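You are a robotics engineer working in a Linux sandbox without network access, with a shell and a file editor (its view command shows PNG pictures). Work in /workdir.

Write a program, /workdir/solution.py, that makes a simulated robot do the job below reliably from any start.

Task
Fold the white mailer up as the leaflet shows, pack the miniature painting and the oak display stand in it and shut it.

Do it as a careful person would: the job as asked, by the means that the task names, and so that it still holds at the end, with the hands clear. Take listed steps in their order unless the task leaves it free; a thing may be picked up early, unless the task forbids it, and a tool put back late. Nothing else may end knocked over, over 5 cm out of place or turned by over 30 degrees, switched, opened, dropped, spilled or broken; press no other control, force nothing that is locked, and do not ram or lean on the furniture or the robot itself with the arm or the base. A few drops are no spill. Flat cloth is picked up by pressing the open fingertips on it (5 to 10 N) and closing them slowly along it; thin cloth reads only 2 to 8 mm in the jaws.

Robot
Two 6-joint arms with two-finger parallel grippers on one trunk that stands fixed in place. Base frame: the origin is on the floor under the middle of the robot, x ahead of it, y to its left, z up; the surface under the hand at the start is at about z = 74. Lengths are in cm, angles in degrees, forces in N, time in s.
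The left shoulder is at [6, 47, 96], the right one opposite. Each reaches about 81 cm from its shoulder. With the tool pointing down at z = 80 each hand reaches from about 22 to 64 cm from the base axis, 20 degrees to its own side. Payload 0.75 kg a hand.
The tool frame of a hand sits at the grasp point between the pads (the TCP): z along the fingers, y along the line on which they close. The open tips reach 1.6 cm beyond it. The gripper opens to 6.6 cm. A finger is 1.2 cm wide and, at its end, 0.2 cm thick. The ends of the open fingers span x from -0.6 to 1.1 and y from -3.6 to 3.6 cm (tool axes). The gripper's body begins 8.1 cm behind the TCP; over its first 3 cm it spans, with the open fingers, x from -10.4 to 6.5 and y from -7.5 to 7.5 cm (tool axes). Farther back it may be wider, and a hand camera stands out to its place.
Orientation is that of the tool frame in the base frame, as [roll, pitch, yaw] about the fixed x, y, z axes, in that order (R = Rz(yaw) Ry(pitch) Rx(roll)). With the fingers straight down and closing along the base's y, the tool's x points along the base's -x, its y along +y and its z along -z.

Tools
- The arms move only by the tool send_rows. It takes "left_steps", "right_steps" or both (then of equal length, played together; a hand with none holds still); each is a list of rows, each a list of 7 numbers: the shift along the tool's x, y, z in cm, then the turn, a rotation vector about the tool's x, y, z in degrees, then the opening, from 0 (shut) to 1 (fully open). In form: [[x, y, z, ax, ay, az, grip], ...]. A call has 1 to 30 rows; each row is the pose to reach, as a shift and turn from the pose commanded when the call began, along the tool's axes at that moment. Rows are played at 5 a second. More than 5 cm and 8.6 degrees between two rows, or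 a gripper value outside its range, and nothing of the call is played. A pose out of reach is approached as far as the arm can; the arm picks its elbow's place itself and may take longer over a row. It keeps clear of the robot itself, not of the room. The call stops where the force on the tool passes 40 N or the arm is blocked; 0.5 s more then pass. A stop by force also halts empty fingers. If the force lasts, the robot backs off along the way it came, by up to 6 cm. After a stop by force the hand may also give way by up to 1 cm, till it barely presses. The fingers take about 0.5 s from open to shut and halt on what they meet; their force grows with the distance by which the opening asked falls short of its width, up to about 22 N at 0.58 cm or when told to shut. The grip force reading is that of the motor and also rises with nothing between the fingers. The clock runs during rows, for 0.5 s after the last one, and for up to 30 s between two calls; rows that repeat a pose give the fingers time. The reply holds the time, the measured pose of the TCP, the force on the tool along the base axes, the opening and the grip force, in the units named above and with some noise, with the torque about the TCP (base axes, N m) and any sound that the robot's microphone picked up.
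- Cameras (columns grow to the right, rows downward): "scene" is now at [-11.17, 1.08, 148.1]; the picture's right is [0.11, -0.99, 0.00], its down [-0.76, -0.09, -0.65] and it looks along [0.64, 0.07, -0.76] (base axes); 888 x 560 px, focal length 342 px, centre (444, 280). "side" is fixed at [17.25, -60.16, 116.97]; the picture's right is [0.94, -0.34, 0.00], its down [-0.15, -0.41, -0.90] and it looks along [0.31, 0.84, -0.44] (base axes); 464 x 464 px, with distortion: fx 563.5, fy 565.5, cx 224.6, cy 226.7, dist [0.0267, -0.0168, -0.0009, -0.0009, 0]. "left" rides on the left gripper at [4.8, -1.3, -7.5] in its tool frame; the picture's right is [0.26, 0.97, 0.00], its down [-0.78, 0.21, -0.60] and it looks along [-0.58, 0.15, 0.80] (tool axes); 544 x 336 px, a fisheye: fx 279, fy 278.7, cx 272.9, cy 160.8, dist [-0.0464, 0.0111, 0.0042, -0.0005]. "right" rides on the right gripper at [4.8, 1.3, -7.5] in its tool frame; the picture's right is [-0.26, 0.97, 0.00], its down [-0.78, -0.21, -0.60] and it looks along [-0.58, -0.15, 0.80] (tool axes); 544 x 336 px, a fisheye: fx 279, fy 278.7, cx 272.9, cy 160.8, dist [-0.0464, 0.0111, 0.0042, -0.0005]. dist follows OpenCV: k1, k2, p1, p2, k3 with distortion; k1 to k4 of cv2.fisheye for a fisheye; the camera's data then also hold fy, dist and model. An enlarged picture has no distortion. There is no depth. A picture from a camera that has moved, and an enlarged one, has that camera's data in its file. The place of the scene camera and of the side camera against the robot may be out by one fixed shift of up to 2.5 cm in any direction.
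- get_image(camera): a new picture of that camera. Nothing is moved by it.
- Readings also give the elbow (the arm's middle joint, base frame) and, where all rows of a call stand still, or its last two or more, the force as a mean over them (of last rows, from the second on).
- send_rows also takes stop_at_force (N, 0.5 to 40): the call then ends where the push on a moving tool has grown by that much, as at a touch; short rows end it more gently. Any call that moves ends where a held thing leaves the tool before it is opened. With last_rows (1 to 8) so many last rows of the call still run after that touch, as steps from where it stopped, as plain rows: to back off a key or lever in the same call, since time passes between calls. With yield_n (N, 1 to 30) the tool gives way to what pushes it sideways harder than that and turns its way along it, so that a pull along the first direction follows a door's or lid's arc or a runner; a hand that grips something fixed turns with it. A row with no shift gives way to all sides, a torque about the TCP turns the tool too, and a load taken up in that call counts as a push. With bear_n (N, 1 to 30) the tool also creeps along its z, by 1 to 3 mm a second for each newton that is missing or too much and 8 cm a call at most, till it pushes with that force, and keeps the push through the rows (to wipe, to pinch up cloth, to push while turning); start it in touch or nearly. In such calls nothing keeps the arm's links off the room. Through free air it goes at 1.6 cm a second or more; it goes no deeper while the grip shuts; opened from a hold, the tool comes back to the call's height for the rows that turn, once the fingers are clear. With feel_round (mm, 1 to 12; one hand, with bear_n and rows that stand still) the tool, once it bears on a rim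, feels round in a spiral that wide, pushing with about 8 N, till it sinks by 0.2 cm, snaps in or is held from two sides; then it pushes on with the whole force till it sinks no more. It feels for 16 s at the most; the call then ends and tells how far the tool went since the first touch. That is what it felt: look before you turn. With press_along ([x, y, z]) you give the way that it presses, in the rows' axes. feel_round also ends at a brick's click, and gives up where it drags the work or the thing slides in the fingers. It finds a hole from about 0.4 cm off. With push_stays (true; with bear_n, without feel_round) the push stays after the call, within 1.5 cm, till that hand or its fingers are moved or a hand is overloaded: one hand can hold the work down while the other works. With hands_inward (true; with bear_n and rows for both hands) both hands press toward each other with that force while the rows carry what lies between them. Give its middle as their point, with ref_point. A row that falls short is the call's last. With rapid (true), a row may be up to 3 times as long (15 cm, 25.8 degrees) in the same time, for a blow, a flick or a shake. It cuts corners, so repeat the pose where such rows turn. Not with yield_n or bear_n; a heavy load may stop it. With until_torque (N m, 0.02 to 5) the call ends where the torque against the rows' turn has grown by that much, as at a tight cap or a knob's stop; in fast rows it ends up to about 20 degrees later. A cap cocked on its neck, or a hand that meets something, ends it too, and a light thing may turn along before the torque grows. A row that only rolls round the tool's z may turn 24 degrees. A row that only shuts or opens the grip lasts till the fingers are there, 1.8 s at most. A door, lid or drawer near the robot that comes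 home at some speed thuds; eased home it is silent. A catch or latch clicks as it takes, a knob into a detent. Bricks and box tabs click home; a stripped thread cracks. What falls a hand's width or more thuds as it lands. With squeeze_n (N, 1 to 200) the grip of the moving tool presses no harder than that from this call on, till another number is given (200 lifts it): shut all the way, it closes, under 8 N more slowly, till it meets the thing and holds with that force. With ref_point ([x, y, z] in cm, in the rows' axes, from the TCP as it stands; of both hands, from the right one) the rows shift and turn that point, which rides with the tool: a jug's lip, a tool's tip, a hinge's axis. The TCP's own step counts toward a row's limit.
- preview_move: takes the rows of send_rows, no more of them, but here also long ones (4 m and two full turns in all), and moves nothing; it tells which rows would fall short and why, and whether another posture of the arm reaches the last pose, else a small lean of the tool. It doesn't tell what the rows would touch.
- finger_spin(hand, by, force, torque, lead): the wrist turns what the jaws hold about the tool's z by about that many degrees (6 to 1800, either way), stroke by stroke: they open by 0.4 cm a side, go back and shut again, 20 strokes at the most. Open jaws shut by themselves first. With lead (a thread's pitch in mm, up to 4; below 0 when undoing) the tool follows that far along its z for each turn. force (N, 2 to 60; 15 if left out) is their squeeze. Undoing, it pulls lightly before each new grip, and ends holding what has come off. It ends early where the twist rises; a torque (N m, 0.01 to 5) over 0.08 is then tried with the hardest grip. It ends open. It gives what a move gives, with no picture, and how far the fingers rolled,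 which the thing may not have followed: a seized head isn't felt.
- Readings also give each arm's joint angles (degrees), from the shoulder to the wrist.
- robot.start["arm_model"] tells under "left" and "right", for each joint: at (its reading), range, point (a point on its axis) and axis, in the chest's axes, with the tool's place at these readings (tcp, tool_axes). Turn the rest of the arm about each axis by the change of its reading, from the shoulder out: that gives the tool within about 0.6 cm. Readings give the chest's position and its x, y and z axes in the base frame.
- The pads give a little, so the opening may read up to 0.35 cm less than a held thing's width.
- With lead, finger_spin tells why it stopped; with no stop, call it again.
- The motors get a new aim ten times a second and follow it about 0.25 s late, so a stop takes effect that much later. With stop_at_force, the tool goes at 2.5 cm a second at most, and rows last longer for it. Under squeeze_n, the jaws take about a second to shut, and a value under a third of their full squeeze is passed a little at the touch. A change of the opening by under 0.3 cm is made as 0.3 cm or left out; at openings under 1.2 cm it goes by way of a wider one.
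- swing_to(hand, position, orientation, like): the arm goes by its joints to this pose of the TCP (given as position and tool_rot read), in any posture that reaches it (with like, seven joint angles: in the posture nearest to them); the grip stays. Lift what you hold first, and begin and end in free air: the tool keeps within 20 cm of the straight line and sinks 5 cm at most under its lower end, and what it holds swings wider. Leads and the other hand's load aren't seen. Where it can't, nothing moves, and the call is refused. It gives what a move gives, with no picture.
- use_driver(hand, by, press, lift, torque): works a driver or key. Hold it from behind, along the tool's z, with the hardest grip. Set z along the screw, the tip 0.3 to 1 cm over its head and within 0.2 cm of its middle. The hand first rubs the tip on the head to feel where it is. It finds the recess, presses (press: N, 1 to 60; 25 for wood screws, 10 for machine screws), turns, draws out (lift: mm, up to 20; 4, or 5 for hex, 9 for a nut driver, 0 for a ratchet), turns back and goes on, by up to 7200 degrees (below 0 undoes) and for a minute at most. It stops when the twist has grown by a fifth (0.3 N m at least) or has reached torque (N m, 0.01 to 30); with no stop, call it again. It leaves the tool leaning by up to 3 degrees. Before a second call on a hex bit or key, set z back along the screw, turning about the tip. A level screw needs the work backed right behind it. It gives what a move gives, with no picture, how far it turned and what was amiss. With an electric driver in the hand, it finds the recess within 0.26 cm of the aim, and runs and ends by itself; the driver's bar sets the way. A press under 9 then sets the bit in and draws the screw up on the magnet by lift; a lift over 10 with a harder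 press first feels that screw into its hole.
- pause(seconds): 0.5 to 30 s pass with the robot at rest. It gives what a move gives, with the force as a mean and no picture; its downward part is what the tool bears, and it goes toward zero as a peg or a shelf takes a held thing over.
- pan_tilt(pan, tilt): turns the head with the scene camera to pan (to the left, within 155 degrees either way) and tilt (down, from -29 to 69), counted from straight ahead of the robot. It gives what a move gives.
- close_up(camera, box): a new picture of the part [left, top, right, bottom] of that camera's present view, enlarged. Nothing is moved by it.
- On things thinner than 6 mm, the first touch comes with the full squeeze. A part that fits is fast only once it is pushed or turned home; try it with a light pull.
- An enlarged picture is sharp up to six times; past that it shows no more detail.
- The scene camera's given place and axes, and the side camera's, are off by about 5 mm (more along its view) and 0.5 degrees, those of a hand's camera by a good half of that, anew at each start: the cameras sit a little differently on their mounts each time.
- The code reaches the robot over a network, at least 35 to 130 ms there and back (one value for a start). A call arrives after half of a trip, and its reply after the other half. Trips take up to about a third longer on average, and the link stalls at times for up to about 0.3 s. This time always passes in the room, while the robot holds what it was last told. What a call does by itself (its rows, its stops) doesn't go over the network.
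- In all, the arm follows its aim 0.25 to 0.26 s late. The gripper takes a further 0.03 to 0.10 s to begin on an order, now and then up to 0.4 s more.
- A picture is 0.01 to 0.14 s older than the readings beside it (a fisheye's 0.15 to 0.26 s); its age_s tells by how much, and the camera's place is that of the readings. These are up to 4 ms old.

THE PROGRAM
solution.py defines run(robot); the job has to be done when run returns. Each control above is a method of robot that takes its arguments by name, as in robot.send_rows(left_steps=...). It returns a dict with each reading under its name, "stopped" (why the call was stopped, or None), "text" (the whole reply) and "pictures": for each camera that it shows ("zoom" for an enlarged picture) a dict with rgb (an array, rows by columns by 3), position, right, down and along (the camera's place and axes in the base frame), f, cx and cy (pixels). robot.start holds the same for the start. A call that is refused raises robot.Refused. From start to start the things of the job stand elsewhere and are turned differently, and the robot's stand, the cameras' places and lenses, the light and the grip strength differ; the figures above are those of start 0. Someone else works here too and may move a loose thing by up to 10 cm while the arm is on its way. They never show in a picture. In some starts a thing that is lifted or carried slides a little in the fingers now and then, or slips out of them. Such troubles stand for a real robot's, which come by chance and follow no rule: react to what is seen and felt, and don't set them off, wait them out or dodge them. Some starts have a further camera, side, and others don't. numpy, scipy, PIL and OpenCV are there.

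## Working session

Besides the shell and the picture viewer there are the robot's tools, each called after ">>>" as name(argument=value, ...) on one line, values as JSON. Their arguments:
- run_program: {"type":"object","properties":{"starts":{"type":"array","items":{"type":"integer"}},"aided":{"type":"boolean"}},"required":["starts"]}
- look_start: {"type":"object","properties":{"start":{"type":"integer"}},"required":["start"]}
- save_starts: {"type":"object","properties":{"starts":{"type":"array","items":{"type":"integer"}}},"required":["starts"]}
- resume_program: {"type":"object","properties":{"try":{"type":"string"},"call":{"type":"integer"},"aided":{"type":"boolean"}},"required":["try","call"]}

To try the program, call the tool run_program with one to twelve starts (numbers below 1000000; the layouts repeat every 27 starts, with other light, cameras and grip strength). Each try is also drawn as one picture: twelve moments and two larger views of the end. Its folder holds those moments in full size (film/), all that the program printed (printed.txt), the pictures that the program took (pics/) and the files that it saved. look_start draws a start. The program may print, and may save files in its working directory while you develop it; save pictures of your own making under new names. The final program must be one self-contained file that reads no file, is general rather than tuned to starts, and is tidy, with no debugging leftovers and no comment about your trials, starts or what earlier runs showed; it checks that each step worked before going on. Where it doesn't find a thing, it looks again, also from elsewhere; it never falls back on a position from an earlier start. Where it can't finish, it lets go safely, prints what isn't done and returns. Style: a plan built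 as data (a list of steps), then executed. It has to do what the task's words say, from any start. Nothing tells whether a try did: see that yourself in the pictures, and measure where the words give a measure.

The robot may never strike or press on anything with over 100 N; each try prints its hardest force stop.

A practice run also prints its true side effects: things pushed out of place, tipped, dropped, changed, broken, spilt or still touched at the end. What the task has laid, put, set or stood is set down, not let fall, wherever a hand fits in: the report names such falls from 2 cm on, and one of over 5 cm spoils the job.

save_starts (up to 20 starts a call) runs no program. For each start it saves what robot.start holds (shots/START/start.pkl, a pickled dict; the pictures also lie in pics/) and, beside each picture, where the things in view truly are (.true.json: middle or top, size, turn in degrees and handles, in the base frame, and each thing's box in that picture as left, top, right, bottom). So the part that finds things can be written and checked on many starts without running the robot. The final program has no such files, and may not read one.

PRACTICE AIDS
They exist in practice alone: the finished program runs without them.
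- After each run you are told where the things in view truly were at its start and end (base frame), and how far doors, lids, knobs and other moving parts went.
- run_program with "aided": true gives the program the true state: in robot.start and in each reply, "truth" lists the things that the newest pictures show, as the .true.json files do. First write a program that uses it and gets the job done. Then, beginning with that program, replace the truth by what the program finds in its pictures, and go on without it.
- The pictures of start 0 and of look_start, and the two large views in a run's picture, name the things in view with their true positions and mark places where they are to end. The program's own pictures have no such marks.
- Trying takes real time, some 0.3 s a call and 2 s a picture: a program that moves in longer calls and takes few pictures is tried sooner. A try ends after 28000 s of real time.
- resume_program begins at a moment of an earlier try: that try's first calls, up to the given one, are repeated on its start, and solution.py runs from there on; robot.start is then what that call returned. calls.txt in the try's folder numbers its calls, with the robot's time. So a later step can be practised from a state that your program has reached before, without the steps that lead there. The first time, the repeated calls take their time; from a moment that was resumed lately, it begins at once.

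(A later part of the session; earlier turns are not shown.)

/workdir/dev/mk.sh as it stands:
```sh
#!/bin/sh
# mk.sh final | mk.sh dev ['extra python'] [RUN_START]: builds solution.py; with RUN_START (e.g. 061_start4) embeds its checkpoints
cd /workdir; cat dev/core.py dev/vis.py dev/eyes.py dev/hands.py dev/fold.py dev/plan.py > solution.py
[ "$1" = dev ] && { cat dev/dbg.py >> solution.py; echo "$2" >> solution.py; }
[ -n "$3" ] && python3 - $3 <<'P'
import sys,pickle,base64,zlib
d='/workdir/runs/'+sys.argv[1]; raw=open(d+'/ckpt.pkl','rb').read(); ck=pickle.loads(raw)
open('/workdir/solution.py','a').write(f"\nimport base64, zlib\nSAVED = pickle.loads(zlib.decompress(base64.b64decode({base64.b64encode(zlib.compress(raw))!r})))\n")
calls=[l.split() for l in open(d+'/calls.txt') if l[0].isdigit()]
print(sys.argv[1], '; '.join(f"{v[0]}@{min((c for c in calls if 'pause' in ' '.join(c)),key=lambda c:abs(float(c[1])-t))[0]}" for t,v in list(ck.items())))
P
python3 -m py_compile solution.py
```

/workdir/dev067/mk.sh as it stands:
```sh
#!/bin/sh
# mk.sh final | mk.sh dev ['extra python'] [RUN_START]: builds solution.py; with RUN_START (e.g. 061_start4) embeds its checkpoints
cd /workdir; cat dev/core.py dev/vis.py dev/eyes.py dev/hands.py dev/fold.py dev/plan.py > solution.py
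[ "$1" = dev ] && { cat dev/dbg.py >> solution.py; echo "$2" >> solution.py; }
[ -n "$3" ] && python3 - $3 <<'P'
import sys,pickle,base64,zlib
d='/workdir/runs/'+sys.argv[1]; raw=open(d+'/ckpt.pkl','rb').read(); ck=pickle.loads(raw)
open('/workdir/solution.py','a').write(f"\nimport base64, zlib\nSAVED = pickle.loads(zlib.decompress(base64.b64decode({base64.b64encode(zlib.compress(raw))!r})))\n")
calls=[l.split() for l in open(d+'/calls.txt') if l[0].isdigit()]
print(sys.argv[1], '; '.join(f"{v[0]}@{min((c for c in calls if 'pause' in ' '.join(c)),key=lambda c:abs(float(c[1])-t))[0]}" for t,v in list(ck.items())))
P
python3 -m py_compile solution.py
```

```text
truly, at the start (base frame, cm): white mailer middle [33.0, 15.9, 74.1], turned -119.0 degrees; miniature painting middle [39.3, 50.3, 74.9], turned 8.0 degrees; white mailer inside top [33.4, 15.8, 74.3], turned -119.0 degrees; oak display stand middle [35.1, -12.1, 74.8], turned 159.0 degrees; white mailer right outer wall middle [27.1, 5.2, 74.1], turned to -0.0 degrees (shut 90.0, open 0.0); white mailer right wall top middle [25.5, 2.3, 74.1], turned to 0.0 degrees (shut 90.0, open 0.0); white mailer right inner wall middle [24.0, -0.6, 74.1], turned to 0.0 degrees (shut 90.0, open 0.0); white mailer right back ear middle [34.9, 1.8, 74.1], turned to 0.0 degrees (shut 90.0, open 0.0); white mailer right front ear middle [20.1, 9.9, 74.1], turned to -0.0 degrees (shut 90.0, open 0.0); white mailer left inner wall middle [42.0, 32.5, 74.1], turned to 0.0 degrees (shut 90.0, open 0.0); white mailer back wall middle [40.6, 11.8, 74.1], turned to -0.0 degrees (shut 90.0, open 0.0); white mailer right lid wing middle [43.1, -1.4, 74.1], turned to 0.0 degrees (shut 90.0, open 0.0); white mailer left wall top middle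 [40.5, 29.6, 74.1], turned to 0.0 degrees (shut 90.0, open 0.0); white mailer front wall middle [25.5, 20.1, 74.1], turned to 0.0 degrees (shut 90.0, open 0.0); white mailer left outer wall middle [38.9, 26.7, 74.1], turned to -0.0 degrees (shut 90.0, open 0.0); white mailer left front ear middle [31.1, 30.1, 74.1], turned to -0.0 degrees (shut 90.0, open 0.0)
truly, at the end (base frame, cm): white mailer middle [38.1, 4.9, 74.1], turned -89.0 degrees; miniature painting middle [38.5, 7.7, 75.2], turned -179.0 degrees; white mailer inside top [38.5, 4.9, 74.3], turned -89.0 degrees; oak display stand middle [39.3, 1.7, 75.1], turned -178.0 degrees; white mailer left wall top middle [37.9, 13.9, 80.1], turned to 79.5 degrees (shut 90.0, open 0.0); white mailer left outer wall middle [37.9, 14.2, 77.1], turned to 89.6 degrees (shut 90.0, open 0.0); white mailer left front ear middle [34.7, 13.8, 77.0], turned to 89.5 degrees (shut 90.0, open 0.0); white mailer left inner wall middle [37.9, 13.5, 77.3], turned to 99.7 degrees (shut 90.0, open 0.0); white mailer left lid wing middle [37.9, 12.9, 77.7], turned to 96.4 degrees (shut 90.0, open 0.0); white mailer left back ear middle [41.0, 14.0, 76.9], turned to 89.5 degrees (shut 90.0, open 0.0); white mailer right wall top middle [38.3, -4.1, 80.1], turned to 80.1 degrees (shut 90.0, open 0.0); white mailer right outer wall middle [38.3, -4.5, 77.1], turned to 89.6 degrees (shut 90.0, open 0.0); white mailer right front ear middle [35.1, -4.2, 77.0], turned to 89.5 degrees (shut 90.0, open 0.0); white mailer right inner wall middle [38.3, -3.7, 77.3], turned to 99.1 degrees (shut 90.0, open 0.0); white mailer right lid wing middle [38.3, -3.1, 77.7], turned to 94.2 degrees (shut 90.0, open 0.0); white mailer right back ear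 middle [41.4, -4.0, 76.9], turned to 89.5 degrees (shut 90.0, open 0.0)
truly, parts that move: white mailer right outer wall turns from 90 (shut) to 0 (open) degrees: -0 at the start, -0 to 90.4 on the way, 89.6 at the end; white mailer right wall top turns from 90 (shut) to 0 (open) degrees: 0 at the start, -0.2 to 98.2 on the way, 80.1 at the end; white mailer right inner wall turns from 90 (shut) to 0 (open) degrees: 0 at the start, 0 to 107.7 on the way, 99.1 at the end; white mailer right back ear turns from 90 (shut) to 0 (open) degrees: 0 at the start, -1.2 to 136.5 on the way, 89.5 at the end; white mailer right front ear turns from 90 (shut) to 0 (open) degrees: -0 at the start, -6.7 to 146.2 on the way, 89.5 at the end; white mailer left inner wall turns from 90 (shut) to 0 (open) degrees: 0 at the start, 0 to 110 on the way, 99.7 at the end; white mailer back wall turns from 90 (shut) to 0 (open) degrees: -0 at the start, -0.1 to 138 on the way, 91.3 at the end; white mailer right lid wing turns from 90 (shut) to 0 (open) degrees: 0 at the start, 0 to 157.4 on the way, 94.2 at the end
Try 1 to fold and lock the left side: the mailer is not where it was
Try 2 to fold and lock the left side: the right hand did not get hold of the card
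Try 1 to pack the painting: the miniature painting is not where it was
All done.

start 1267: the program ran to its end; ended at 1375 s after 680 calls; force stops 0; side effects: none; picture: runs/078_start1267/film.png
truly, at the start (base frame, cm): white mailer middle [37.2, 8.6, 74.1], turned -58.0 degrees; miniature painting middle [35.9, 40.5, 74.9], turned -13.0 degrees; white mailer inside top [37.5, 8.8, 74.3], turned -58.0 degrees; oak display stand middle [31.2, -18.0, 74.8], turned 99.0 degrees; white mailer left back ear middle [38.2, 22.8, 74.1], turned to 0.0 degrees (shut 90.0, open 0.0); white mailer left inner wall middle [27.2, 24.5, 74.1], turned to 0.0 degrees (shut 90.0, open 0.0); white mailer left wall top middle [28.9, 21.8, 74.1], turned to 0.0 degrees (shut 90.0, open 0.0); white mailer left lid wing middle [46.2, 26.4, 74.1], turned to 0.0 degrees (shut 90.0, open 0.0); white mailer left outer wall middle [30.6, 19.0, 74.1], turned to -0.0 degrees (shut 90.0, open 0.0); white mailer front wall middle [29.9, 4.0, 74.1], turned to 0.0 degrees (shut 90.0, open 0.0); white mailer right front ear middle [36.1, -5.7, 74.1], turned to -0.0 degrees (shut 90.0, open 0.0); white mailer back wall middle [44.5, 13.1, 74.1], turned to -0.0 degrees (shut 90.0, open 0.0); white mailer left front ear middle [23.9, 13.8, 74.1], turned to -0.0 degrees (shut 90.0, open 0.0); white mailer lid middle [51.6, 17.6, 74.1], turned to -0.0 degrees (shut 90.0, open 0.0); white mailer right outer wall middle [43.7, -1.9, 74.1], turned to -0.0 degrees (shut 90.0, open 0.0); white mailer right wall top middle [45.4, -4.6, 74.1], turned to 0.0 degrees (shut 90.0, open 0.0)
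truly, at the end (base frame, cm): white mailer middle [37.6, 3.4, 74.1], turned -90.0 degrees; miniature painting middle [38.0, 6.1, 75.2], turned 179.0 degrees; white mailer inside top [38.0, 3.4, 74.3], turned -90.0 degrees; oak display stand middle [38.6, -0.2, 75.1], turned 0.0 degrees; white mailer left wall top middle [37.7, 12.4, 80.1], turned to 78.8 degrees (shut 90.0, open 0.0); white mailer left outer wall middle [37.7, 12.7, 77.1], turned to 89.6 degrees (shut 90.0, open 0.0); white mailer left front ear middle [34.5, 12.4, 77.0], turned to 89.5 degrees (shut 90.0, open 0.0); white mailer left inner wall middle [37.7, 12.0, 77.3], turned to 100.4 degrees (shut 90.0, open 0.0); white mailer left lid wing middle [37.7, 11.4, 77.7], turned to 96.3 degrees (shut 90.0, open 0.0); white mailer left back ear middle [40.8, 12.4, 76.9], turned to 89.5 degrees (shut 90.0, open 0.0); white mailer right wall top middle [37.6, -5.6, 80.1], turned to 80.4 degrees (shut 90.0, open 0.0); white mailer right outer wall middle [37.6, -6.0, 77.1], turned to 89.6 degrees (shut 90.0, open 0.0); white mailer right front ear middle [34.4, -5.6, 77.0], turned to 89.5 degrees (shut 90.0, open 0.0); white mailer right inner wall middle [37.6, -5.2, 77.3], turned to 98.8 degrees (shut 90.0, open 0.0); white mailer right lid wing middle [37.6, -4.6, 77.7], turned to 94.7 degrees (shut 90.0, open 0.0); white mailer right back ear middle [40.6, -5.6, 76.9], turned to 89.5 degrees (shut 90.0, open 0.0)
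truly, parts that move: white mailer left back ear turns from 90 (shut) to 0 (open) degrees: 0 at the start, -6.5 to 137.8 on the way, 89.5 at the end; white mailer left inner wall turns from 90 (shut) to 0 (open) degrees: 0 at the start, 0 to 110.2 on the way, 100.4 at the end; white mailer left wall top turns from 90 (shut) to 0 (open) degrees: 0 at the start, -0.2 to 94.9 on the way, 78.8 at the end; white mailer left lid wing turns from 90 (shut) to 0 (open) degrees: 0 at the start, -22.4 to 160.9 on the way, 96.3 at the end; white mailer left outer wall turns from 90 (shut) to 0 (open) degrees: -0 at the start, -0 to 90.4 on the way, 89.6 at the end; white mailer front wall turns from 90 (shut) to 0 (open) degrees: 0 at the start, 0 to 139.3 on the way, 89.2 at the end; white mailer right front ear turns from 90 (shut) to 0 (open) degrees: -0 at the start, -6.6 to 143.3 on the way, 89.5 at the end; white mailer back wall turns from 90 (shut) to 0 (open) degrees: -0 at the start, -0.1 to 139 on the way, 91.2 at the end
All done.

start 1295: the program ran to its end; ended at 1393 s after 728 calls; force stops 0; side effects: none; picture: runs/078_start1295/film.png
truly, at the start (base frame, cm): white mailer middle [32.1, 15.6, 74.1], turned -105.0 degrees; miniature painting middle [34.7, 47.0, 74.9], turned -89.0 degrees; white mailer inside top [32.5, 15.5, 74.3], turned -105.0 degrees; oak display stand middle [47.3, -10.4, 74.8], turned -176.0 degrees; white mailer right back ear middle [37.4, 2.3, 74.1], turned to 0.0 degrees (shut 90.0, open 0.0); white mailer right wall top middle [28.2, 0.5, 74.1], turned to 0.0 degrees (shut 90.0, open 0.0); white mailer right inner wall middle [27.4, -2.6, 74.1], turned to 0.0 degrees (shut 90.0, open 0.0); white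 mailer right outer wall middle [29.0, 3.7, 74.1], turned to -0.0 degrees (shut 90.0, open 0.0); white mailer right lid wing middle [46.1, 1.2, 74.1], turned to 0.0 degrees (shut 90.0, open 0.0); white mailer back wall middle [40.5, 13.4, 74.1], turned to -0.0 degrees (shut 90.0, open 0.0); white mailer right front ear middle [21.0, 6.6, 74.1], turned to -0.0 degrees (shut 90.0, open 0.0); white mailer lid middle [48.6, 11.3, 74.1], turned to -0.0 degrees (shut 90.0, open 0.0); white mailer left inner wall middle [36.9, 33.8, 74.1], turned to 0.0 degrees (shut 90.0, open 0.0); white mailer left wall top middle [36.1, 30.7, 74.1], turned to 0.0 degrees (shut 90.0, open 0.0); white mailer front wall middle [23.8, 17.8, 74.1], turned to 0.0 degrees (shut 90.0, open 0.0); white mailer left outer wall middle [35.3, 27.5, 74.1], turned to -0.0 degrees (shut 90.0, open 0.0)
truly, at the end (base frame, cm): white mailer middle [38.2, 4.8, 74.1], turned -90.0 degrees; miniature painting middle [38.6, 7.7, 75.2], turned 180.0 degrees; white mailer inside top [38.6, 4.8, 74.3], turned -90.0 degrees; oak display stand middle [39.2, 1.8, 75.1], turned 0.0 degrees; white mailer left wall top middle [38.2, 13.8, 80.1], turned to 80.5 degrees (shut 90.0, open 0.0); white mailer left outer wall middle [38.2, 14.2, 77.1], turned to 89.6 degrees (shut 90.0, open 0.0); white mailer left front ear middle [35.0, 13.8, 77.0], turned to 89.5 degrees (shut 90.0, open 0.0); white mailer left inner wall middle [38.2, 13.5, 77.3], turned to 98.7 degrees (shut 90.0, open 0.0); white mailer left lid wing middle [38.3, 12.9, 77.7], turned to 93.3 degrees (shut 90.0, open 0.0); white mailer left back ear middle [41.3, 13.8, 76.9], turned to 89.5 degrees (shut 90.0, open 0.0); white mailer right wall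 top middle [38.2, -4.2, 80.1], turned to 81.5 degrees (shut 90.0, open 0.0); white mailer right outer wall middle [38.2, -4.5, 77.1], turned to 89.6 degrees (shut 90.0, open 0.0); white mailer right front ear middle [35.0, -4.2, 77.0], turned to 89.5 degrees (shut 90.0, open 0.0); white mailer right inner wall middle [38.2, -3.8, 77.3], turned to 97.8 degrees (shut 90.0, open 0.0); white mailer right lid wing middle [38.2, -3.2, 77.7], turned to 94.1 degrees (shut 90.0, open 0.0); white mailer right back ear middle [41.3, -4.2, 76.9], turned to 89.5 degrees (shut 90.0, open 0.0)
truly, parts that move: white mailer right back ear turns from 90 (shut) to 0 (open) degrees: 0 at the start, -1.1 to 136.4 on the way, 89.5 at the end; white mailer right wall top turns from 90 (shut) to 0 (open) degrees: 0 at the start, -0.1 to 97.9 on the way, 81.5 at the end; white mailer right inner wall turns from 90 (shut) to 0 (open) degrees: 0 at the start, 0 to 107.8 on the way, 97.8 at the end; white mailer right outer wall turns from 90 (shut) to 0 (open) degrees: -0 at the start, -0.1 to 90.4 on the way, 89.6 at the end; white mailer right lid wing turns from 90 (shut) to 0 (open) degrees: 0 at the start, 0 to 158.6 on the way, 94.1 at the end; white mailer back wall turns from 90 (shut) to 0 (open) degrees: -0 at the start, -0 to 137.8 on the way, 91.2 at the end; white mailer right front ear turns from 90 (shut) to 0 (open) degrees: -0 at the start, -6.8 to 144.3 on the way, 89.5 at the end; white mailer lid turns from 90 (shut) to 0 (open) degrees: -0 at the start, -2.6 to 91.2 on the way, 91.1 at the end
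Try 1 to move the stand clear of the folding: the oak display stand is not in the hand
Try 1 to move the painting clear of the folding: the miniature painting is not where it was
All done.

start 1324: the program ran to its end; ended at 1388 s after 724 calls; force stops 1, the hardest at 40 N; side effects: none; picture: runs/078_start1324/film.png
truly, at the start (base frame, cm): white mailer middle [36.4, 16.7, 74.1], turned -71.0 degrees; miniature painting middle [42.8, 48.9, 74.9], turned -47.0 degrees; white mailer inside top [36.8, 16.8, 74.3], turned -71.0 degrees; oak display stand middle [43.7, -16.1, 74.8], turned 94.0 degrees; white mailer left back ear middle [40.6, 30.3, 74.1], turned to 0.0 degrees (shut 90.0, open 0.0); white mailer left lid wing middle [49.1, 32.1, 74.1], turned to 0.0 degrees (shut 90.0, open 0.0); white mailer left wall top middle [31.3, 31.4, 74.1], turned to 0.0 degrees (shut 90.0, open 0.0); white mailer left outer wall middle [32.3, 28.3, 74.1], turned to -0.0 degrees (shut 90.0, open 0.0); white mailer left inner wall middle [30.2, 34.4, 74.1], turned to 0.0 degrees (shut 90.0, open 0.0); white mailer back wall middle [44.5, 19.5, 74.1], turned to -0.0 degrees (shut 90.0, open 0.0); white mailer lid middle [52.5, 22.3, 74.1], turned to -0.0 degrees (shut 90.0, open 0.0); white mailer left front ear middle [24.6, 24.7, 74.1], turned to -0.0 degrees (shut 90.0, open 0.0); white mailer tuck flap middle [60.1, 24.9, 74.1], turned to -0.0 degrees (shut 90.0, open 0.0); white mailer right front ear middle [32.2, 3.0, 74.1], turned to -0.0 degrees (shut 90.0, open 0.0); white mailer front wall middle [28.3, 13.8, 74.1], turned to 0.0 degrees (shut 90.0, open 0.0); white mailer right wall top middle [41.5, 1.9, 74.1], turned to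 0.0 degrees (shut 90.0, open 0.0)
truly, at the end (base frame, cm): white mailer middle [37.7, 3.6, 74.1], turned -89.0 degrees; miniature painting middle [38.0, 6.2, 75.2], turned -180.0 degrees; white mailer inside top [38.1, 3.6, 74.3], turned -89.0 degrees; oak display stand middle [38.9, 0.3, 75.1], turned -179.0 degrees; white mailer left wall top middle [37.6, 12.6, 80.1], turned to 79.3 degrees (shut 90.0, open 0.0); white mailer left outer wall middle [37.6, 12.9, 77.1], turned to 89.6 degrees (shut 90.0, open 0.0); white mailer right wall top middle [37.8, -5.4, 80.1], turned to 80.6 degrees (shut 90.0, open 0.0); white mailer left inner wall middle [37.6, 12.2, 77.3], turned to 99.8 degrees (shut 90.0, open 0.0); white mailer left front ear middle [34.4, 12.5, 77.0], turned to 89.5 degrees (shut 90.0, open 0.0); white mailer left lid wing middle [37.6, 11.6, 77.7], turned to 94.7 degrees (shut 90.0, open 0.0); white mailer left back ear middle [40.7, 12.6, 76.9], turned to 89.5 degrees (shut 90.0, open 0.0); white mailer right outer wall middle [37.8, -5.8, 77.1], turned to 89.6 degrees (shut 90.0, open 0.0); white mailer right front ear middle [34.6, -5.5, 77.0], turned to 89.5 degrees (shut 90.0, open 0.0); white mailer right inner wall middle [37.8, -5.1, 77.3], turned to 98.6 degrees (shut 90.0, open 0.0); white mailer right lid wing middle [37.8, -4.4, 77.7], turned to 95.5 degrees (shut 90.0, open 0.0); white mailer right back ear middle [40.9, -5.4, 76.9], turned to 89.5 degrees (shut 90.0, open 0.0)
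truly, parts that move: white mailer left back ear turns from 90 (shut) to 0 (open) degrees: 0 at the start, -8.4 to 139.4 on the way, 89.5 at the end; white mailer left lid wing turns from 90 (shut) to 0 (open) degrees: 0 at the start, -23 to 158.1 on the way, 94.7 at the end; white mailer left wall top turns from 90 (shut) to 0 (open) degrees: 0 at the start, -0.1 to 95.8 on the way, 79.3 at the end; white mailer left outer wall turns from 90 (shut) to 0 (open) degrees: -0 at the start, -0 to 90.4 on the way, 89.6 at the end; white mailer left inner wall turns from 90 (shut) to 0 (open) degrees: 0 at the start, 0 to 109.8 on the way, 99.8 at the end; white mailer back wall turns from 90 (shut) to 0 (open) degrees: -0 at the start, -0 to 140.2 on the way, 91.2 at the end; white mailer lid turns from 90 (shut) to 0 (open) degrees: -0 at the start, -3.6 to 91.2 on the way, 91.2 at the end; white mailer left front ear turns from 90 (shut) to 0 (open) degrees: -0 at the start, -7 to 144.6 on the way, 89.5 at the end
Try 1 to move the stand clear of the folding: the oak display stand is not where it was
Try 1 to lift the right side off the table: the right inner is at 0 degrees
Try 1 to lift the front wall off the table: stopped in row 15 (left hand): the force on the tool passed its limit at 40 N (the readings are from after the stop); the commanded pose is now the measured one
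All done.
```

```bash
cd /workdir && mkdir -p dev078 && cp dev/{core,vis,eyes,hands,fold,plan,dbg}.py dev078/ && sh dev/mk.sh final && cp solution.py tmp/final078.py
for d in runs/078_*; do echo -n "$d: "; grep steer_tuck $d/log.txt | grep -o "tuck=[0-9]*" | tr '\n' ' '; echo; done
echo; awk '/== 14/,/== 15/' runs/078_start1015/log.txt | cut -c1-200 | head -50
```

```text
runs/078_start1015: tuck=73 tuck=92 tuck=117 tuck=134 tuck=132 tuck=117 
runs/078_start1043: tuck=76 tuck=99 tuck=118 tuck=132 tuck=114 
runs/078_start1071: tuck=75 tuck=96 tuck=117 tuck=133 tuck=116 
runs/078_start1099: tuck=77 tuck=93 tuck=111 tuck=127 tuck=110 
runs/078_start1127: tuck=75 tuck=97 tuck=118 tuck=131 tuck=113 
runs/078_start1155: tuck=76 tuck=96 tuck=113 tuck=130 tuck=132 tuck=110 
runs/078_start1183: tuck=75 tuck=93 tuck=116 tuck=126 tuck=108 
runs/078_start1211: tuck=76 tuck=95 tuck=116 tuck=131 tuck=113 
runs/078_start1239: tuck=74 tuck=96 tuck=116 tuck=131 tuck=113 
runs/078_start1267: tuck=75 tuck=94 tuck=117 tuck=128 tuck=113 
runs/078_start1295: tuck=73 tuck=96 tuck=114 tuck=130 tuck=114 
runs/078_start1324: tuck=76 tuck=97 tuck=117 tuck=130 tuck=114 

== 14 fold and lock the left side t=727
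733 hold:4 l -3.52,-2.23,9.03 m-0.1,0.0,-0.0 gap0.0 g26 F-11,-10,2 
  look#53 left ok 41 0.73 err -0.01,0.18,-0.05,-0.12,-0.07,0.50 at 38.20,4.25,-89.33 off -0.2,0.5,-0.3
736 land:2 l -3.88,-2.25,1.19 m0.3,0.1,0.1 gap0.0 g26 F-3,-4,4 
737 land:3 l -3.71,-2.14,0.41 m0.1,-0.1,-0.1 gap0.0 g26 F-9,-7,10 
  touched left 0.41 -> 0.44
738 hold:7 l -3.68,-2.13,0.35 m0.1,-0.1,-0.0 gap0.0 g26 F-14,-10,21 
742 brace:10 r 9.34,1.52,3.78 m-0.1,-0.1,-0.1 gap3.58 g0 F13,-6,8 
743 brace:11 r 9.09,4.26,3.78 m0.2,-0.0,-0.1 gap3.58 g0 F14,-9,7 f=91
745 grip:2 r 8.92,4.41,3.77 m0.1,-0.2,-0.1 gap1.54 g0 F8,-6,5 f=92 RbE=84
749 brace:13 r 8.68,4.06,3.15 m0.3,-0.1,-0.7 gap0.35 g11 F9,-9,10 box 38.5,3.6,-89 b=76 f=90 RbE=98
750 grip:2 r 9.02,3.67,2.64 m-0.0,0.2,-0.1 gap0.21 g18 F0,-4,13 b=85 f=86 RbE=91
753 rise:2 l -3.56,-2.23,13.79 m-0.0,0.0,0.2 gap0.0 g26 F-1,-2,-8 
758 aside:3 l -26.83,-1.77,19.05 m0.1,-0.1,-0.1 gap6.59 g0 F6,13,-1 b=87
  look#54 scene ok 238 0.82 err 0.09,0.00,-0.01,0.01,0.00,-0.15 at 38.36,4.25,-88.02 off -0.2,0.6,1.0 f=86/86 b=87/87 lid=-0/-1 Lout=0/0 Ltop=2/0 Lin=21/22
760 square_walls:8 r 9.13,3.23,2.47 m-0.0,0.0,0.0 gap0.21 g18 F-9,4,0 
  look#55 scene ok 235 0.81 err -0.04,-0.01,-0.01,0.01,0.00,0.05 at 38.38,4.24,-87.94 off -0.2,0.6,1.1 f=85/85 b=88/88 lid=-0/-1 Lout=1/0 Ltop=1/0 Lin=21/22
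764 raise_side:11 l -24.14,-2.28,5.65 o10.43 m0.1,0.5,0.4 gap6.59 g0 F-1,3,5 
765 raise_side:12 l -22.49,-1.89,0.85 o5.64 m-0.1,0.1,0.0 gap6.59 g0 F-4,-9,6 
770 raise_side:13 l -8.65,-1.58,8.75 o13.54 m0.1,-0.2,-0.2 gap6.59 g0 F-9,-10,4 box 38.7,3.3,-88 Lin=34 Lout=81 Ltop=7 RfE=84
  wait 
777 raise_side:17 l -21.41,-2.68,9.38 o14.18 m-0.1,0.0,0.0 gap6.59 g0 F5,10,-7 Lin=24 Ltop=1
779 aside:3 l -26.84,-1.30,19.21 m0.0,-0.1,-0.2 gap6.59 g0 F-1,-0,-9 
  look#56 scene ok 252 0.86 err -0.02,0.01,-0.00,0.01,0.01,0.02 at 38.57,3.91,-87.81 off -0.1,0.7,0.2 f=85/86 b=88/87 lid=-1/-1 Lout=43/83 Ltop=1/1 Lin=24/24
  look#57 scene ok 255 0.87 err -0.00,0.01,-0.00,0.01,0.00,-0.01 at 38.59,3.92,-87.78 off -0.1,0.7,0.2 f=85/86 b=89/87 lid=-2/-1 Lout=43/83 Ltop=1/1 Lin=24/24
782 square_walls:8 r 9.12,3.08,2.55 m-0.0,-0.0,-0.0 gap0.21 g17 F-12,5,0 
786 roll_side:9 l -17.11,-1.20,6.12 o3.75 m-0.2,-0.0,-0.0 gap3.01 g0 F-5,-9,6 Lout=44
790 roll_side:11 l -6.46,-1.22,6.52 o5.07 m-0.4,0.0,-0.1 gap4.27 g0 F-11,-7,6 box 38.7,2.8,-88 LbE=90 LfE=90 Lin=48 Lout=90 Ltop=51 RbE=92 RfE=87
792 roll_side:11 l -6.01,-1.47,4.92 o4.05 m-0.6,0.3,-0.0 gap3.7 g1 F-10,-6,7 Lin=50 Lout=86 Ltop=79
793 roll_side:11 l -6.19,-1.39,3.24 o2.78 m-0.3,0.2,0.1 gap3.42 g1 F-11,-7,6 Lin=53 Lout=89 Ltop=98
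794 roll_side:11 l -6.05,-1.29,1.91 o1.76 m-0.2,0.1,-0.3 gap3.41 g0 F-10,-7,5 Lin=59
795 grip:2 l -8.41,-1.19,1.79 m-0.6,-0.0,-0.3 gap2.21 g17 F2,-4,3 box 38.7,3.5,-90 Lin=73 Ltop=90 RbE=88 RfE=82
800 unbrace:2 r 9.23,3.15,2.64 m-0.1,-0.1,-0.1 gap3.01 g0 F-1,1,-0 box 39.0,3.4,-89 Lin=109 Ltop=71 RbE=81
802 unbrace:3 r 9.08,0.77,10.56 m0.0,-0.3,-0.0 gap3.01 g0 F1,2,-8 
803 press_home:8 l -8.85,-0.90,1.66 m-0.1,-0.3,-0.6 gap0.86 g19 F1,2,23 Lin=101 Lout=90 Ltop=79
  ! pause ['heard: click, click']
  wait 
  ! send_rows ['stopped in row 2 (left hand): the force on the tool passed its limit at 40 N (the readings are from after the stop); the commanded pose is now the measured one']
809 press_home:10 l -8.94,-0.92,1.56 m-0.1,-0.1,-0.0 gap1.9 g0 F-2,-2,-2 box 39.0,3.1,-89
# Try 1 to fold and lock the left side: stopped in row 2 (left hand): the force on the tool passed its limit at 40 N (the readings are from after the stop); the commanded pose is now the measured one
810 withdraw:5 l -8.92,-0.84,1.60 m-0.0,-0.1,-0.0 gap3.41 g0 F2,1,-0 
811 withdraw:11 l -9.09,-3.66,8.29 m0.1,-0.1,0.2 gap6.59 g0 F11,7,-6 
812 withdraw:11 l -9.07,-3.72,12.03 m0.1,-0.0,-0.0 gap6.59 g0 F-2,-2,-10 
814 withdraw:11 l -20.72,-3.59,16.00 m-0.3,-0.2,-0.0 gap6.59 g0 F11,7,-1 
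817 withdraw:5 r 8.97,0.88,10.98 m-0.0,-0.0,-0.0 gap4.51 g0 F3,-2,-1 
819 withdraw:11 r 9.21,-3.86,16.05 m-0.4,-0.3,0.3 gap4.51 g0 F-14,7,-6 
820 withdraw:11 r 8.82,-3.92,16.37 m-0.0,-0.2,-0.0 gap4.51 g0 F-0,-1,-7 
821 withdraw:11 r 21.18,-4.00,20.27 m-0.2,-0.2,0.1 gap4.51 g0 F-14,6,-3 
  look#58 scene ok 275 0.86 err -0.01,-0.01,-0.00,0.01,0.00,0.01 at 38.94,3.77,-88.91 off -0.1,0.7,0.1 f=87/87 b=89/87 lid=-2/-1 Lout=91/90 RfE=81/82 RbE=80/81
== 15 push the right ears back in t=827
```

```bash
cd /workdir && awk '/== 6 /,/== 7 /' runs/078_start1324/log.txt | cut -c1-200 | head -40; echo; awk '/== 4 /,/== 5 /' runs/078_start1324/log.txt | cut -c1-200 | head -20
```

```text
== 6 lift the front wall off the table t=308
312 straddle:12 l 5.90,-5.18,7.11 o7.08 m0.1,-0.1,-0.1 gap6.58 g0 F-20,-0,1 
313 straddle:13 l 5.99,-5.24,2.92 o2.89 m0.0,-0.1,0.1 gap6.58 g0 F4,0,4 
  look#42 left ok 105 0.89 err 0.12,0.18,0.04,0.12,0.09,0.15 at 33.62,8.25,-66.56 off -0.3,-0.4,-0.6 f=-2/0
315 land:2 l 6.12,-5.19,1.38 o1.70 m-0.1,-0.1,-0.1 gap6.58 g0 F-19,-2,4 
317 land:3 l 5.89,-5.26,0.28 o0.62 m0.1,-0.0,0.0 gap6.58 g0 F-12,-1,4 
  touched left 0.28 -> 0.29
318 straddle:16 l 5.95,-5.24,0.22 o0.57 m0.1,-0.1,0.1 gap6.58 g0 F14,1,8 
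319 straddle:18 l 5.92,-5.35,0.58 o-0.05 m0.1,0.1,0.1 gap6.5 g0 F-13,1,22 
320 straddle:24 l 5.92,-5.28,0.21 o-0.05 m0.1,-0.0,0.1 gap6.55 g0 F-7,-1,22 
321 straddle:27 l 5.93,-5.33,0.20 o0.03 m0.1,0.0,0.1 gap6.15 g9 F17,-1,14 
  ! send_rows ['stopped in row 15 (left hand): the force on the tool passed its limit at 40 N (the readings are from after the stop); the commanded pose is now the measured one']
326 straddle:33 l 5.97,-8.21,1.79 m0.0,-0.1,0.1 gap5.6 g0 F2,1,-2 f=10
# Try 1 to lift the front wall off the table: stopped in row 15 (left hand): the force on the tool passed its limit at 40 N (the readings are from after the stop); the commanded pose is now the measur
327 withdraw:5 l 5.96,-8.43,1.99 m0.0,0.2,-0.2 gap6.55 g0 F-3,-1,0 
329 withdraw:11 l 5.88,-4.69,7.91 m0.1,0.1,0.4 gap6.61 g0 F-1,-2,-8 box 34.1,8.9,-66
330 withdraw:11 l 5.96,-4.67,11.60 m0.1,0.1,0.4 gap6.61 g0 F-1,-0,-7 
333 withdraw:11 l -20.94,-4.63,16.15 m-0.1,0.0,-0.1 gap6.61 g0 F11,6,-3 
  look#43 scene ok 383 0.98 err 0.01,-0.01,-0.01,0.03,0.01,0.04 at 33.91,8.63,-66.36 off -0.2,-0.3,-0.4 f=10/10
== 7 raise the front wall t=337

== 4 lift the right side off the table t=181
187 straddle:12 r 15.58,-0.02,6.85 o6.87 m-0.0,0.0,0.2 gap6.29 g0 F12,-11,1 
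188 straddle:13 r 15.65,-0.09,2.87 o2.88 m-0.1,0.1,0.1 gap6.29 g0 F-3,4,6 
  look#31 right ok 110 0.85 err 0.05,0.47,0.11,-0.15,0.23,0.05 at 33.83,1.66,-87.84 off -0.4,-0.5,0.2 Rin=1/-0
190 land:2 r 15.60,-0.01,1.19 o1.51 m-0.0,0.0,0.1 gap6.29 g0 F12,-10,4 
192 land:3 r 15.54,0.01,0.37 o0.69 m0.0,-0.0,-0.1 gap6.29 g0 F3,-2,4 
  touched right 0.37 -> 0.34
192 straddle:16 r 15.58,-0.01,0.21 o0.52 m-0.0,0.0,0.1 gap6.26 g0 F1,1,15 
194 straddle:18 r 15.71,-0.07,0.58 o-0.03 m-0.1,0.1,0.1 gap6.26 g0 F-11,10,8 
195 straddle:24 r 15.68,-0.03,0.22 o0.03 m-0.1,0.0,0.1 gap6.26 g0 F12,-10,23 
196 straddle:27 r 15.68,-0.05,0.22 o0.07 m-0.1,0.1,0.1 gap5.42 g12 F11,-10,22 
201 straddle:33 r 16.30,-0.26,0.37 o3.36 m-0.7,0.3,-0.1 gap3.86 g0 F18,-11,14 box 34.0,1.8,-88
205 straddle:37 r 15.72,-0.03,0.26 o0.13 m-0.2,0.0,0.0 gap6.29 g0 F-9,11,-3 box 34.2,2.1,-88
206 rise:2 r 15.60,-0.05,9.85 o9.68 m-0.0,0.1,0.2 gap6.32 g0 F2,-1,-10 
211 aside:3 r 28.67,1.04,19.08 m0.0,0.1,-0.1 gap6.61 g0 F-7,15,-1 
  look#32 scene ok 406 0.99 err 0.00,-0.00,-0.00,-0.02,-0.03,0.00 at 33.93,1.95,-88.06 off -0.3,-0.2,-0.1 Rin=0/0
# Try 1 to lift the right side off the table: the right inner is at 0 degrees
  look#33 scene ok 407 0.99 err 0.00,-0.00,-0.00,-0.02,-0.02,-0.00 at 33.93,1.95,-88.06 off -0.3,-0.2,-0.1 Rin=0/0
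219 drag:17 l -12.24,0.21,9.12 m-0.3,-0.2,-0.1 gap0.0 g15 F-9,-7,2 | r 12.26,0.12,9.07 m0.2,-0.1,-0.1 gap0.0 g14 F10,-10,2 
  look#34 left ok 148 0.88 err 0.02,-0.01,0.08,0.03,0.18,0.23 at 33.90,1.96,-88.24 off -0.3,-0.2,-0.2
```

```bash
cd /workdir && for d in runs/078_*; do awk '/== 6 /,/== 8 /' $d/log.txt | grep "straddle:33" | cut -c1-150 | sed "s/^/${d#runs/078_start} /" | head -3; done; python3 dev/mock.py 4 6 7
```

```text
1015 258 straddle:33 l 5.81,-5.64,0.28 o4.59 m0.2,0.3,0.0 gap5.57 g9 F-21,-10,23 f=52
1015 302 straddle:33 l 6.08,-5.67,0.73 o4.08 m-0.1,0.4,-0.4 gap4.35 g7 F-17,-8,13 box 33.8,8.4,-65 f=81
1015 317 straddle:33 l 6.11,-5.58,0.25 o0.56 m-0.1,0.3,0.0 gap0.61 g10 F-2,-3,11 box 33.8,8.3,-66 f=109
1043 261 straddle:33 l 5.82,-5.90,0.35 o3.49 m0.2,0.6,-0.0 gap4.04 g0 F-19,-9,15 f=12
1043 306 straddle:33 l 5.93,-5.75,0.41 o4.57 m0.1,0.5,-0.1 gap5.37 g8 F-17,-11,16 f=64
1043 322 straddle:33 l 5.70,-5.58,0.50 o3.19 m0.3,0.3,-0.2 gap3.5 g2 F-24,-9,9 box 33.7,8.8,-65 f=98
1071 272 straddle:33 l 5.84,-5.97,0.32 o3.38 m0.2,0.7,-0.0 gap4.0 g0 F-14,-7,14 f=11
1071 301 straddle:33 l 6.05,-5.70,0.44 o4.60 m-0.0,0.4,-0.1 gap5.4 g9 F-19,-10,20 f=64
1071 316 straddle:33 l 5.92,-5.58,0.52 o3.16 m0.1,0.3,-0.2 gap3.44 g4 F-20,-9,10 f=98
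1099 261 straddle:33 l 5.67,-6.02,0.19 o3.29 m0.3,0.7,0.1 gap4.06 g0 F-17,-11,12 box 33.2,8.3,-70 f=9
1099 306 straddle:33 l 5.80,-5.78,0.24 o4.43 m0.2,0.5,0.1 gap5.49 g8 F-20,-9,18 box 33.0,9.1,-65 f=61
1099 324 straddle:33 l 5.73,-5.62,0.51 o3.21 m0.3,0.3,-0.2 gap3.55 g3 F-10,-3,6 box 33.0,9.2,-66 f=95
1127 265 straddle:33 l 5.84,-5.66,0.25 o4.56 m0.2,0.4,0.0 gap5.57 g9 F-21,-10,18 f=52
1127 293 straddle:33 l 5.99,-5.76,0.92 o4.08 m0.0,0.5,-0.6 gap4.08 g8 F-14,-5,13 f=82
1127 308 straddle:33 l 6.03,-5.56,0.38 o0.65 m-0.0,0.3,-0.1 gap0.51 g12 F-9,-5,11 box 33.6,8.5,-68 tilt1 f=110
1155 250 straddle:33 l 5.76,-5.83,0.32 o3.51 m0.2,0.5,-0.0 gap4.16 g0 F-14,-7,13 f=15
1155 278 straddle:33 l 5.96,-5.73,0.39 o4.46 m0.0,0.4,-0.1 gap5.26 g9 F-20,-9,21 f=68
1155 292 straddle:33 l 5.81,-5.89,0.40 o2.97 m0.2,0.6,-0.1 gap3.35 g4 F-20,-9,9 box 33.3,8.3,-67 f=100
1183 259 straddle:33 l 5.69,-5.95,0.12 o3.21 m0.3,0.7,0.2 gap4.03 g0 F-19,-9,13 box 33.0,8.6,-68 f=10
1183 288 straddle:33 l 5.86,-5.66,0.14 o4.37 m0.1,0.4,0.2 gap5.49 g8 F-17,-8,16 f=62
1183 299 straddle:33 l 5.90,-5.49,0.54 o3.34 m0.1,0.2,-0.2 gap3.67 g6 F-16,-7,9 box 33.3,8.6,-68 f=92
1211 260 straddle:33 l 5.97,-5.70,0.38 o4.67 m0.0,0.4,-0.1 gap5.55 g9 F-22,-9,21 f=52
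1211 289 straddle:33 l 5.81,-5.62,0.59 o3.56 m0.2,0.3,-0.3 gap3.84 g5 F-22,-10,10 f=91
1211 304 straddle:33 l 6.06,-5.55,0.22 o0.48 m-0.1,0.3,0.1 gap0.53 g11 F-24,-8,11 box 33.5,8.4,-67 f=110
1239 254 straddle:33 l 5.84,-5.83,0.32 o3.42 m0.2,0.5,-0.0 gap4.06 g0 F-13,-6,14 f=10
1239 282 straddle:33 l 5.99,-5.62,0.29 o4.50 m0.0,0.3,0.0 gap5.5 g8 F-15,-7,19 f=62
1239 293 straddle:33 l 5.99,-5.63,0.82 o3.74 m0.0,0.3,-0.5 gap3.83 g7 F-18,-6,12 box 33.6,8.4,-67 f=88
1267 282 straddle:33 l 5.91,-5.92,0.26 o3.43 m0.1,0.6,0.0 gap4.14 g0 F-15,-9,13 f=7
1267 312 straddle:33 l 5.91,-5.68,0.26 o4.49 m0.1,0.4,0.0 gap5.49 g10 F-16,-8,18 f=59
1267 323 straddle:33 l 5.83,-5.73,0.40 o3.23 m0.2,0.4,-0.1 gap3.71 g4 F-20,-9,8 box 33.6,8.1,-68 f=94
1295 308 straddle:33 l 5.92,-5.67,0.35 o4.69 m0.1,0.4,-0.0 gap5.6 g9 F-19,-9,19 f=53
1295 337 straddle:33 l 6.04,-5.74,0.93 o4.18 m-0.0,0.4,-0.6 gap4.22 g6 F-20,-9,13 f=81
1295 355 straddle:33 l 6.12,-5.52,0.31 o0.56 m-0.1,0.2,-0.0 gap0.5 g11 F-18,-9,12 f=110
1324 326 straddle:33 l 5.97,-8.21,1.79 m0.0,-0.1,0.1 gap5.6 g0 F2,1,-2 f=10
1324 354 straddle:33 l 5.90,-5.65,0.44 o4.66 m0.1,0.3,-0.1 gap5.42 g9 F-19,-6,20 f=64
1324 366 straddle:33 l 5.81,-5.66,0.49 o3.33 m0.2,0.4,-0.2 gap3.68 g4 F-20,-8,10 f=96
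start 4 step 6 t=230: l plate 2.2 rail@straddle:18
start 4 step 7 t=289: l plate 2.2 rail@straddle:18
```

```bash
cd /workdir && awk '/== 14/,/== 15/' runs/078_start1183/log.txt | grep -v "withdraw\|land\|touched\|rise:\|hold:" | cut -c1-190 | head -64
```

```text
== 14 fold and lock the left side t=735
  look#51 left ok 41 0.72 err -0.12,0.24,0.01,-0.06,-0.06,-0.01 at 37.69,4.27,-88.91 off 0.6,-0.0,0.1
750 brace:10 r 9.25,1.52,3.80 m0.0,-0.2,-0.1 gap3.5 g0 F13,-7,6 
752 brace:11 r 9.30,4.33,3.74 m-0.0,-0.1,-0.1 gap3.5 g0 F15,-10,8 f=92
754 grip:2 r 8.82,4.31,3.67 m0.2,-0.1,-0.0 gap1.12 g0 F6,-4,5 RbE=87
758 brace:13 r 8.83,3.92,3.04 m0.2,-0.0,-0.5 gap0.28 g10 F11,-10,12 b=75 f=91 RbE=93
759 grip:2 r 8.88,3.94,3.03 m0.1,-0.0,-0.5 gap0.21 g28 F13,-11,17 
767 aside:3 l -26.75,-1.06,19.07 m-0.0,-0.1,-0.1 gap6.54 g0 F6,11,-1 box 37.2,4.4,-88
  look#52 scene ok 242 0.83 err 0.02,0.00,-0.00,-0.00,0.00,-0.23 at 37.71,4.50,-87.99 off 0.5,0.1,0.0 f=90/91 b=77/75 lid=1/-1 Lout=0/0 Ltop=2/0 Lin=22/23
770 square_walls:14 r 9.04,4.08,3.02 m0.2,-0.6,-1.2 gap0.21 g27 F10,-8,17 box 37.2,4.4,-88 tilt2
  look#53 scene ok 236 0.79 err -0.02,-0.02,-0.00,-0.00,-0.00,0.13 at 38.04,4.61,-87.83 off 0.8,0.2,0.2 f=92/91 b=77/76 lid=0/-1 Lout=-0/0 Ltop=0/0 Lin=22/23
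773 square_walls:14 r 8.95,3.19,2.24 m0.4,-0.4,-1.1 gap0.21 g28 F14,-12,19 box 37.3,4.6,-87 b=88 f=87
  look#54 scene ok 244 0.84 err 0.11,0.02,-0.00,-0.00,0.01,-0.22 at 37.79,4.67,-86.93 off 0.5,0.1,0.1 f=87/87 b=89/89 lid=-0/-1 Lout=1/0 Ltop=1/0 Lin=22/23
776 square_walls:8 r 9.08,3.31,2.06 m-0.0,-0.0,0.2 gap0.17 g28 F-12,7,-0 b=90
  look#55 scene ok 247 0.83 err 0.09,-0.02,0.00,-0.00,0.01,-0.20 at 37.87,4.69,-86.68 off 0.5,0.1,0.3 f=87/87 b=91/90 lid=-0/-1 Lout=1/0 Ltop=1/0 Lin=22/23
779 raise_side:11 l -24.01,-1.84,6.02 o10.75 m0.0,0.0,-0.0 gap6.54 g0 F-0,4,5 
780 raise_side:12 l -22.53,-1.73,0.97 o5.73 m-0.1,-0.1,-0.1 gap6.54 g0 F-4,-7,7 
786 raise_side:13 l -8.45,-1.65,8.69 o13.45 m-0.1,-0.2,-0.2 gap6.54 g0 F-10,-7,4 box 37.1,4.3,-85 LfE=88 Lin=38 Lout=80 Ltop=8
  wait 
793 raise_side:17 l -21.40,-2.74,9.22 o13.99 m-0.1,0.1,0.2 gap6.54 g0 F5,10,-8 Lin=25 Ltop=1
795 aside:3 l -26.36,-0.31,18.91 m-0.0,-0.0,0.1 gap6.54 g0 F-2,0,-9 LbE=85
  look#56 scene ok 247 0.81 err 0.03,-0.02,0.01,-0.00,0.00,-0.06 at 37.65,4.40,-85.18 off 0.6,0.1,-0.2 f=87/88 b=91/89 lid=-1/-1 Lout=42/81 Ltop=3/1 Lin=24/25
  look#57 scene ok 249 0.82 err -0.01,0.00,0.00,0.00,0.00,0.01 at 37.64,4.39,-85.20 off 0.5,0.1,-0.2 f=87/88 b=91/89 lid=-1/-1 Lout=42/81 Ltop=3/1 Lin=24/25
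799 square_walls:14 r 8.91,3.19,2.36 m-0.0,0.1,0.0 gap0.17 g28 F-3,3,1 box 37.2,4.4,-85 tilt1
  look#58 scene ok 223 0.73 err -0.03,0.02,-0.01,0.01,0.01,-0.01 at 37.69,4.58,-85.36 off 0.5,0.2,-0.4 f=85/88 b=91/89 lid=-0/-1 Lout=42/81 Ltop=2/1 Lin=24/25
801 square_walls:14 r 9.03,3.19,2.52 m0.0,0.1,0.1 gap0.17 g28 F-13,10,-3 box 37.3,4.5,-86 tilt2
  look#59 scene ok 207 0.69 err -0.16,0.03,-0.00,0.00,0.00,0.23 at 37.81,4.59,-85.40 off 0.5,0.1,0.6 f=84/88 b=91/89 lid=0/-1 Lout=41/81 Ltop=1/1 Lin=24/25
804 square_walls:14 r 9.06,3.17,2.71 m0.0,0.1,0.1 gap0.17 g28 F-12,9,-2 box 37.4,4.5,-86 tilt4
  look#60 scene ok 176 0.61 err -0.14,-0.02,0.00,0.00,0.00,0.02 at 38.01,4.61,-85.48 off 0.6,0.1,0.5 f=83/88 b=91/89 lid=1/-1 Lout=41/81 Ltop=1/1 Lin=23/25
806 square_walls:14 r 9.10,3.15,3.05 m-0.0,0.1,0.1 gap0.17 g28 F-9,7,0 box 37.7,4.5,-86 tilt6 b=89
  look#61 scene ok 151 0.51 err -0.38,-0.00,0.00,0.00,0.00,0.50 at 38.37,4.64,-85.72 off 0.7,0.1,0.3 f=80/87 b=91/89 lid=2/-1 Lout=41/81 Ltop=1/1 Lin=23/25
809 square_walls:14 r 9.15,2.99,3.41 m-0.1,0.0,0.1 gap0.17 g28 F-8,7,0 box 38.0,4.5,-86 tilt8
  look#62 scene ok 135 0.47 err -0.16,0.03,-0.00,0.00,0.00,0.31 at 38.58,4.61,-86.20 off 0.6,0.1,-0.2 f=79/87 b=92/89 lid=3/-1 Lout=41/81 Ltop=0/1 Lin=22/25
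812 square_walls:14 r 9.00,2.90,3.82 m-0.0,0.1,0.2 gap0.17 g28 F-8,6,-3 box 38.2,4.6,-86 tilt11
  look#63 scene ok 115 0.42 err -0.25,-0.04,0.00,-0.00,0.00,-0.09 at 38.70,4.76,-86.07 off 0.5,0.2,-0.1 f=76/87 b=93/88 lid=3/-1 Lout=39/81 Ltop=2/1 Lin=24/25
814 square_walls:14 r 9.24,3.01,4.54 m-0.1,0.0,0.0 gap0.17 g28 F-6,5,0 box 38.7,4.6,-87 tilt16 LbE=83
# Try 1 to fold and lock the left side: the front and back walls do not stay upright
  look#64 scene ok 334 0.87 err 0.14,-0.04,-0.02,0.02,0.02,-0.22 at 38.57,4.66,-84.93 off 0.5,0.1,0.1 f=83/84 b=80/79 lid=0/-1 Lout=40/40 Ltop=2/1 Lin=24/25 RfE=89/84 RbE=83/83
  look#65 left ok 43 0.86 err -0.07,0.12,0.08,0.00,-0.15,0.18 at 38.62,4.57,-85.07 off 0.5,-0.0,-0.1
841 brace:10 r 9.47,2.12,2.95 m-0.2,0.0,-0.0 gap3.53 g0 F11,-7,6 box 38.5,3.3,-84 f=77 LfE=58 Lout=25
842 brace:11 r 9.08,3.80,2.91 m0.2,0.2,0.0 gap3.53 g0 F14,-13,8 box 38.8,3.4,-83 f=80 LfE=54 Lout=18
844 grip:2 r 9.05,4.08,2.85 m-0.1,-0.0,0.1 gap1.85 g0 F8,-8,6 box 38.9,3.5,-82 LfE=52 Lout=16 RbE=94 RfE=90
847 brace:13 r 9.37,4.17,2.40 m-0.4,-0.2,0.1 gap0.28 g10 F11,-9,6 box 39.1,3.6,-81 b=84 LfE=54 Lout=18 RbE=98 RfE=100
848 grip:2 r 9.47,4.12,2.36 m-0.5,-0.2,0.1 gap0.21 g28 F-7,6,-3 box 39.1,3.6,-80
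856 aside:3 l -26.45,-0.44,18.95 m-0.1,0.1,0.1 gap6.58 g0 F6,10,-2 RfE=92
  look#66 scene ok 225 0.76 err -0.47,-0.15,-0.00,-0.00,0.01,0.96 at 39.26,4.23,-80.55 off 0.5,0.1,0.4 f=80/80 b=85/84 lid=-0/-1 Lout=28/18 Ltop=1/1 Lin=23/24
859 square_walls:14 r 8.90,2.54,2.48 m-0.1,0.1,0.1 gap0.17 g28 F11,-7,3 box 39.0,4.3,-82 tilt1
  look#67 scene ok 215 0.74 err 0.02,0.01,-0.00,0.00,0.00,-0.15 at 39.47,4.38,-81.55 off 0.5,0.1,0.5 f=79/80 b=84/84 lid=0/-1 Lout=29/18 Ltop=1/1 Lin=23/24
861 square_walls:14 r 9.08,2.46,2.42 m-0.2,0.1,0.2 gap0.17 g28 F-5,6,2 box 39.3,4.4,-84 RbE=91 RfE=89
  look#68 scene ok 222 0.76 err -0.01,-0.01,-0.00,-0.00,0.00,0.04 at 39.75,4.52,-83.69 off 0.4,0.1,0.3 f=80/80 b=85/84 lid=1/-1 Lout=28/18 Ltop=2/1 Lin=23/24
863 square_walls:14 r 9.06,2.42,2.52 m-0.2,0.2,0.2 gap0.17 g28 F8,-4,1 box 39.3,4.4,-84 tilt1
  look#69 scene ok 208 0.70 err -0.13,-0.02,-0.00,0.00,0.00,0.06 at 39.84,4.58,-83.79 off 0.5,0.2,0.2 f=78/80 b=86/84 lid=-0/-1 Lout=28/18 Ltop=1/1 Lin=23/24
866 square_walls:14 r 9.13,2.48,2.59 m-0.2,0.1,0.3 gap0.17 g28 F-10,6,-3 box 39.4,4.5,-84 tilt2
  look#70 scene ok 206 0.67 err -0.21,-0.03,0.00,-0.01,0.00,-0.10 at 40.12,4.64,-84.01 off 0.7,0.1,-0.0 f=76/80 b=87/84 lid=-0/-1 Lout=28/18 Ltop=1/1 Lin=24/24
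868 square_walls:14 r 9.03,2.30,3.00 m-0.1,0.1,0.1 gap0.17 g28 F-3,4,2 box 39.6,4.6,-84 tilt4
  look#71 scene ok 165 0.53 err -0.11,-0.00,-0.00,-0.00,0.00,0.07 at 40.49,4.86,-84.06 off 0.9,0.3,-0.1 f=72/80 b=87/84 lid=0/-1 Lout=27/18 Ltop=1/1 Lin=24/24
871 square_walls:14 r 9.21,2.04,3.38 m-0.1,0.1,0.2 gap0.17 g28 F-3,4,3 box 39.9,4.7,-85 tilt7 RfE=87
  look#72 scene ok 142 0.46 err -0.50,-0.07,-0.00,-0.00,0.00,0.29 at 40.99,5.00,-84.64 off 1.1,0.3,0.4 f=68/80 b=87/83 lid=1/-1 Lout=27/18 Ltop=1/1 Lin=23/24
874 square_walls:14 r 9.38,1.62,3.53 m-0.2,0.2,0.6 gap0.17 g28 F-4,2,3 box 40.2,4.7,-86 tilt8 RbE=90
876 unbrace:2 r 9.51,1.74,3.49 m-0.3,0.1,0.6 gap2.97 g0 F-4,1,-6 box 39.9,4.6,-85 b=80 RbE=83 RfE=85
877 unbrace:3 r 9.11,-0.65,11.91 m0.1,-0.1,0.2 gap2.97 g0 F3,1,-8 
  look#73 left NO 9 0.16 err 0.12,0.00,-0.01,-0.02,-0.02,-0.08 at 40.99,5.00,-84.64 off 1.1,0.4,0.4
  look#74 scene ok 72 0.30 err 0.47,0.43,-0.02,-0.01,0.02,-0.47 at 40.47,4.85,-85.45 off 0.6,0.2,-0.4
890 brace:10 r 9.25,1.97,2.82 m0.0,-0.0,-0.0 gap3.6 g0 F11,-8,6 
```

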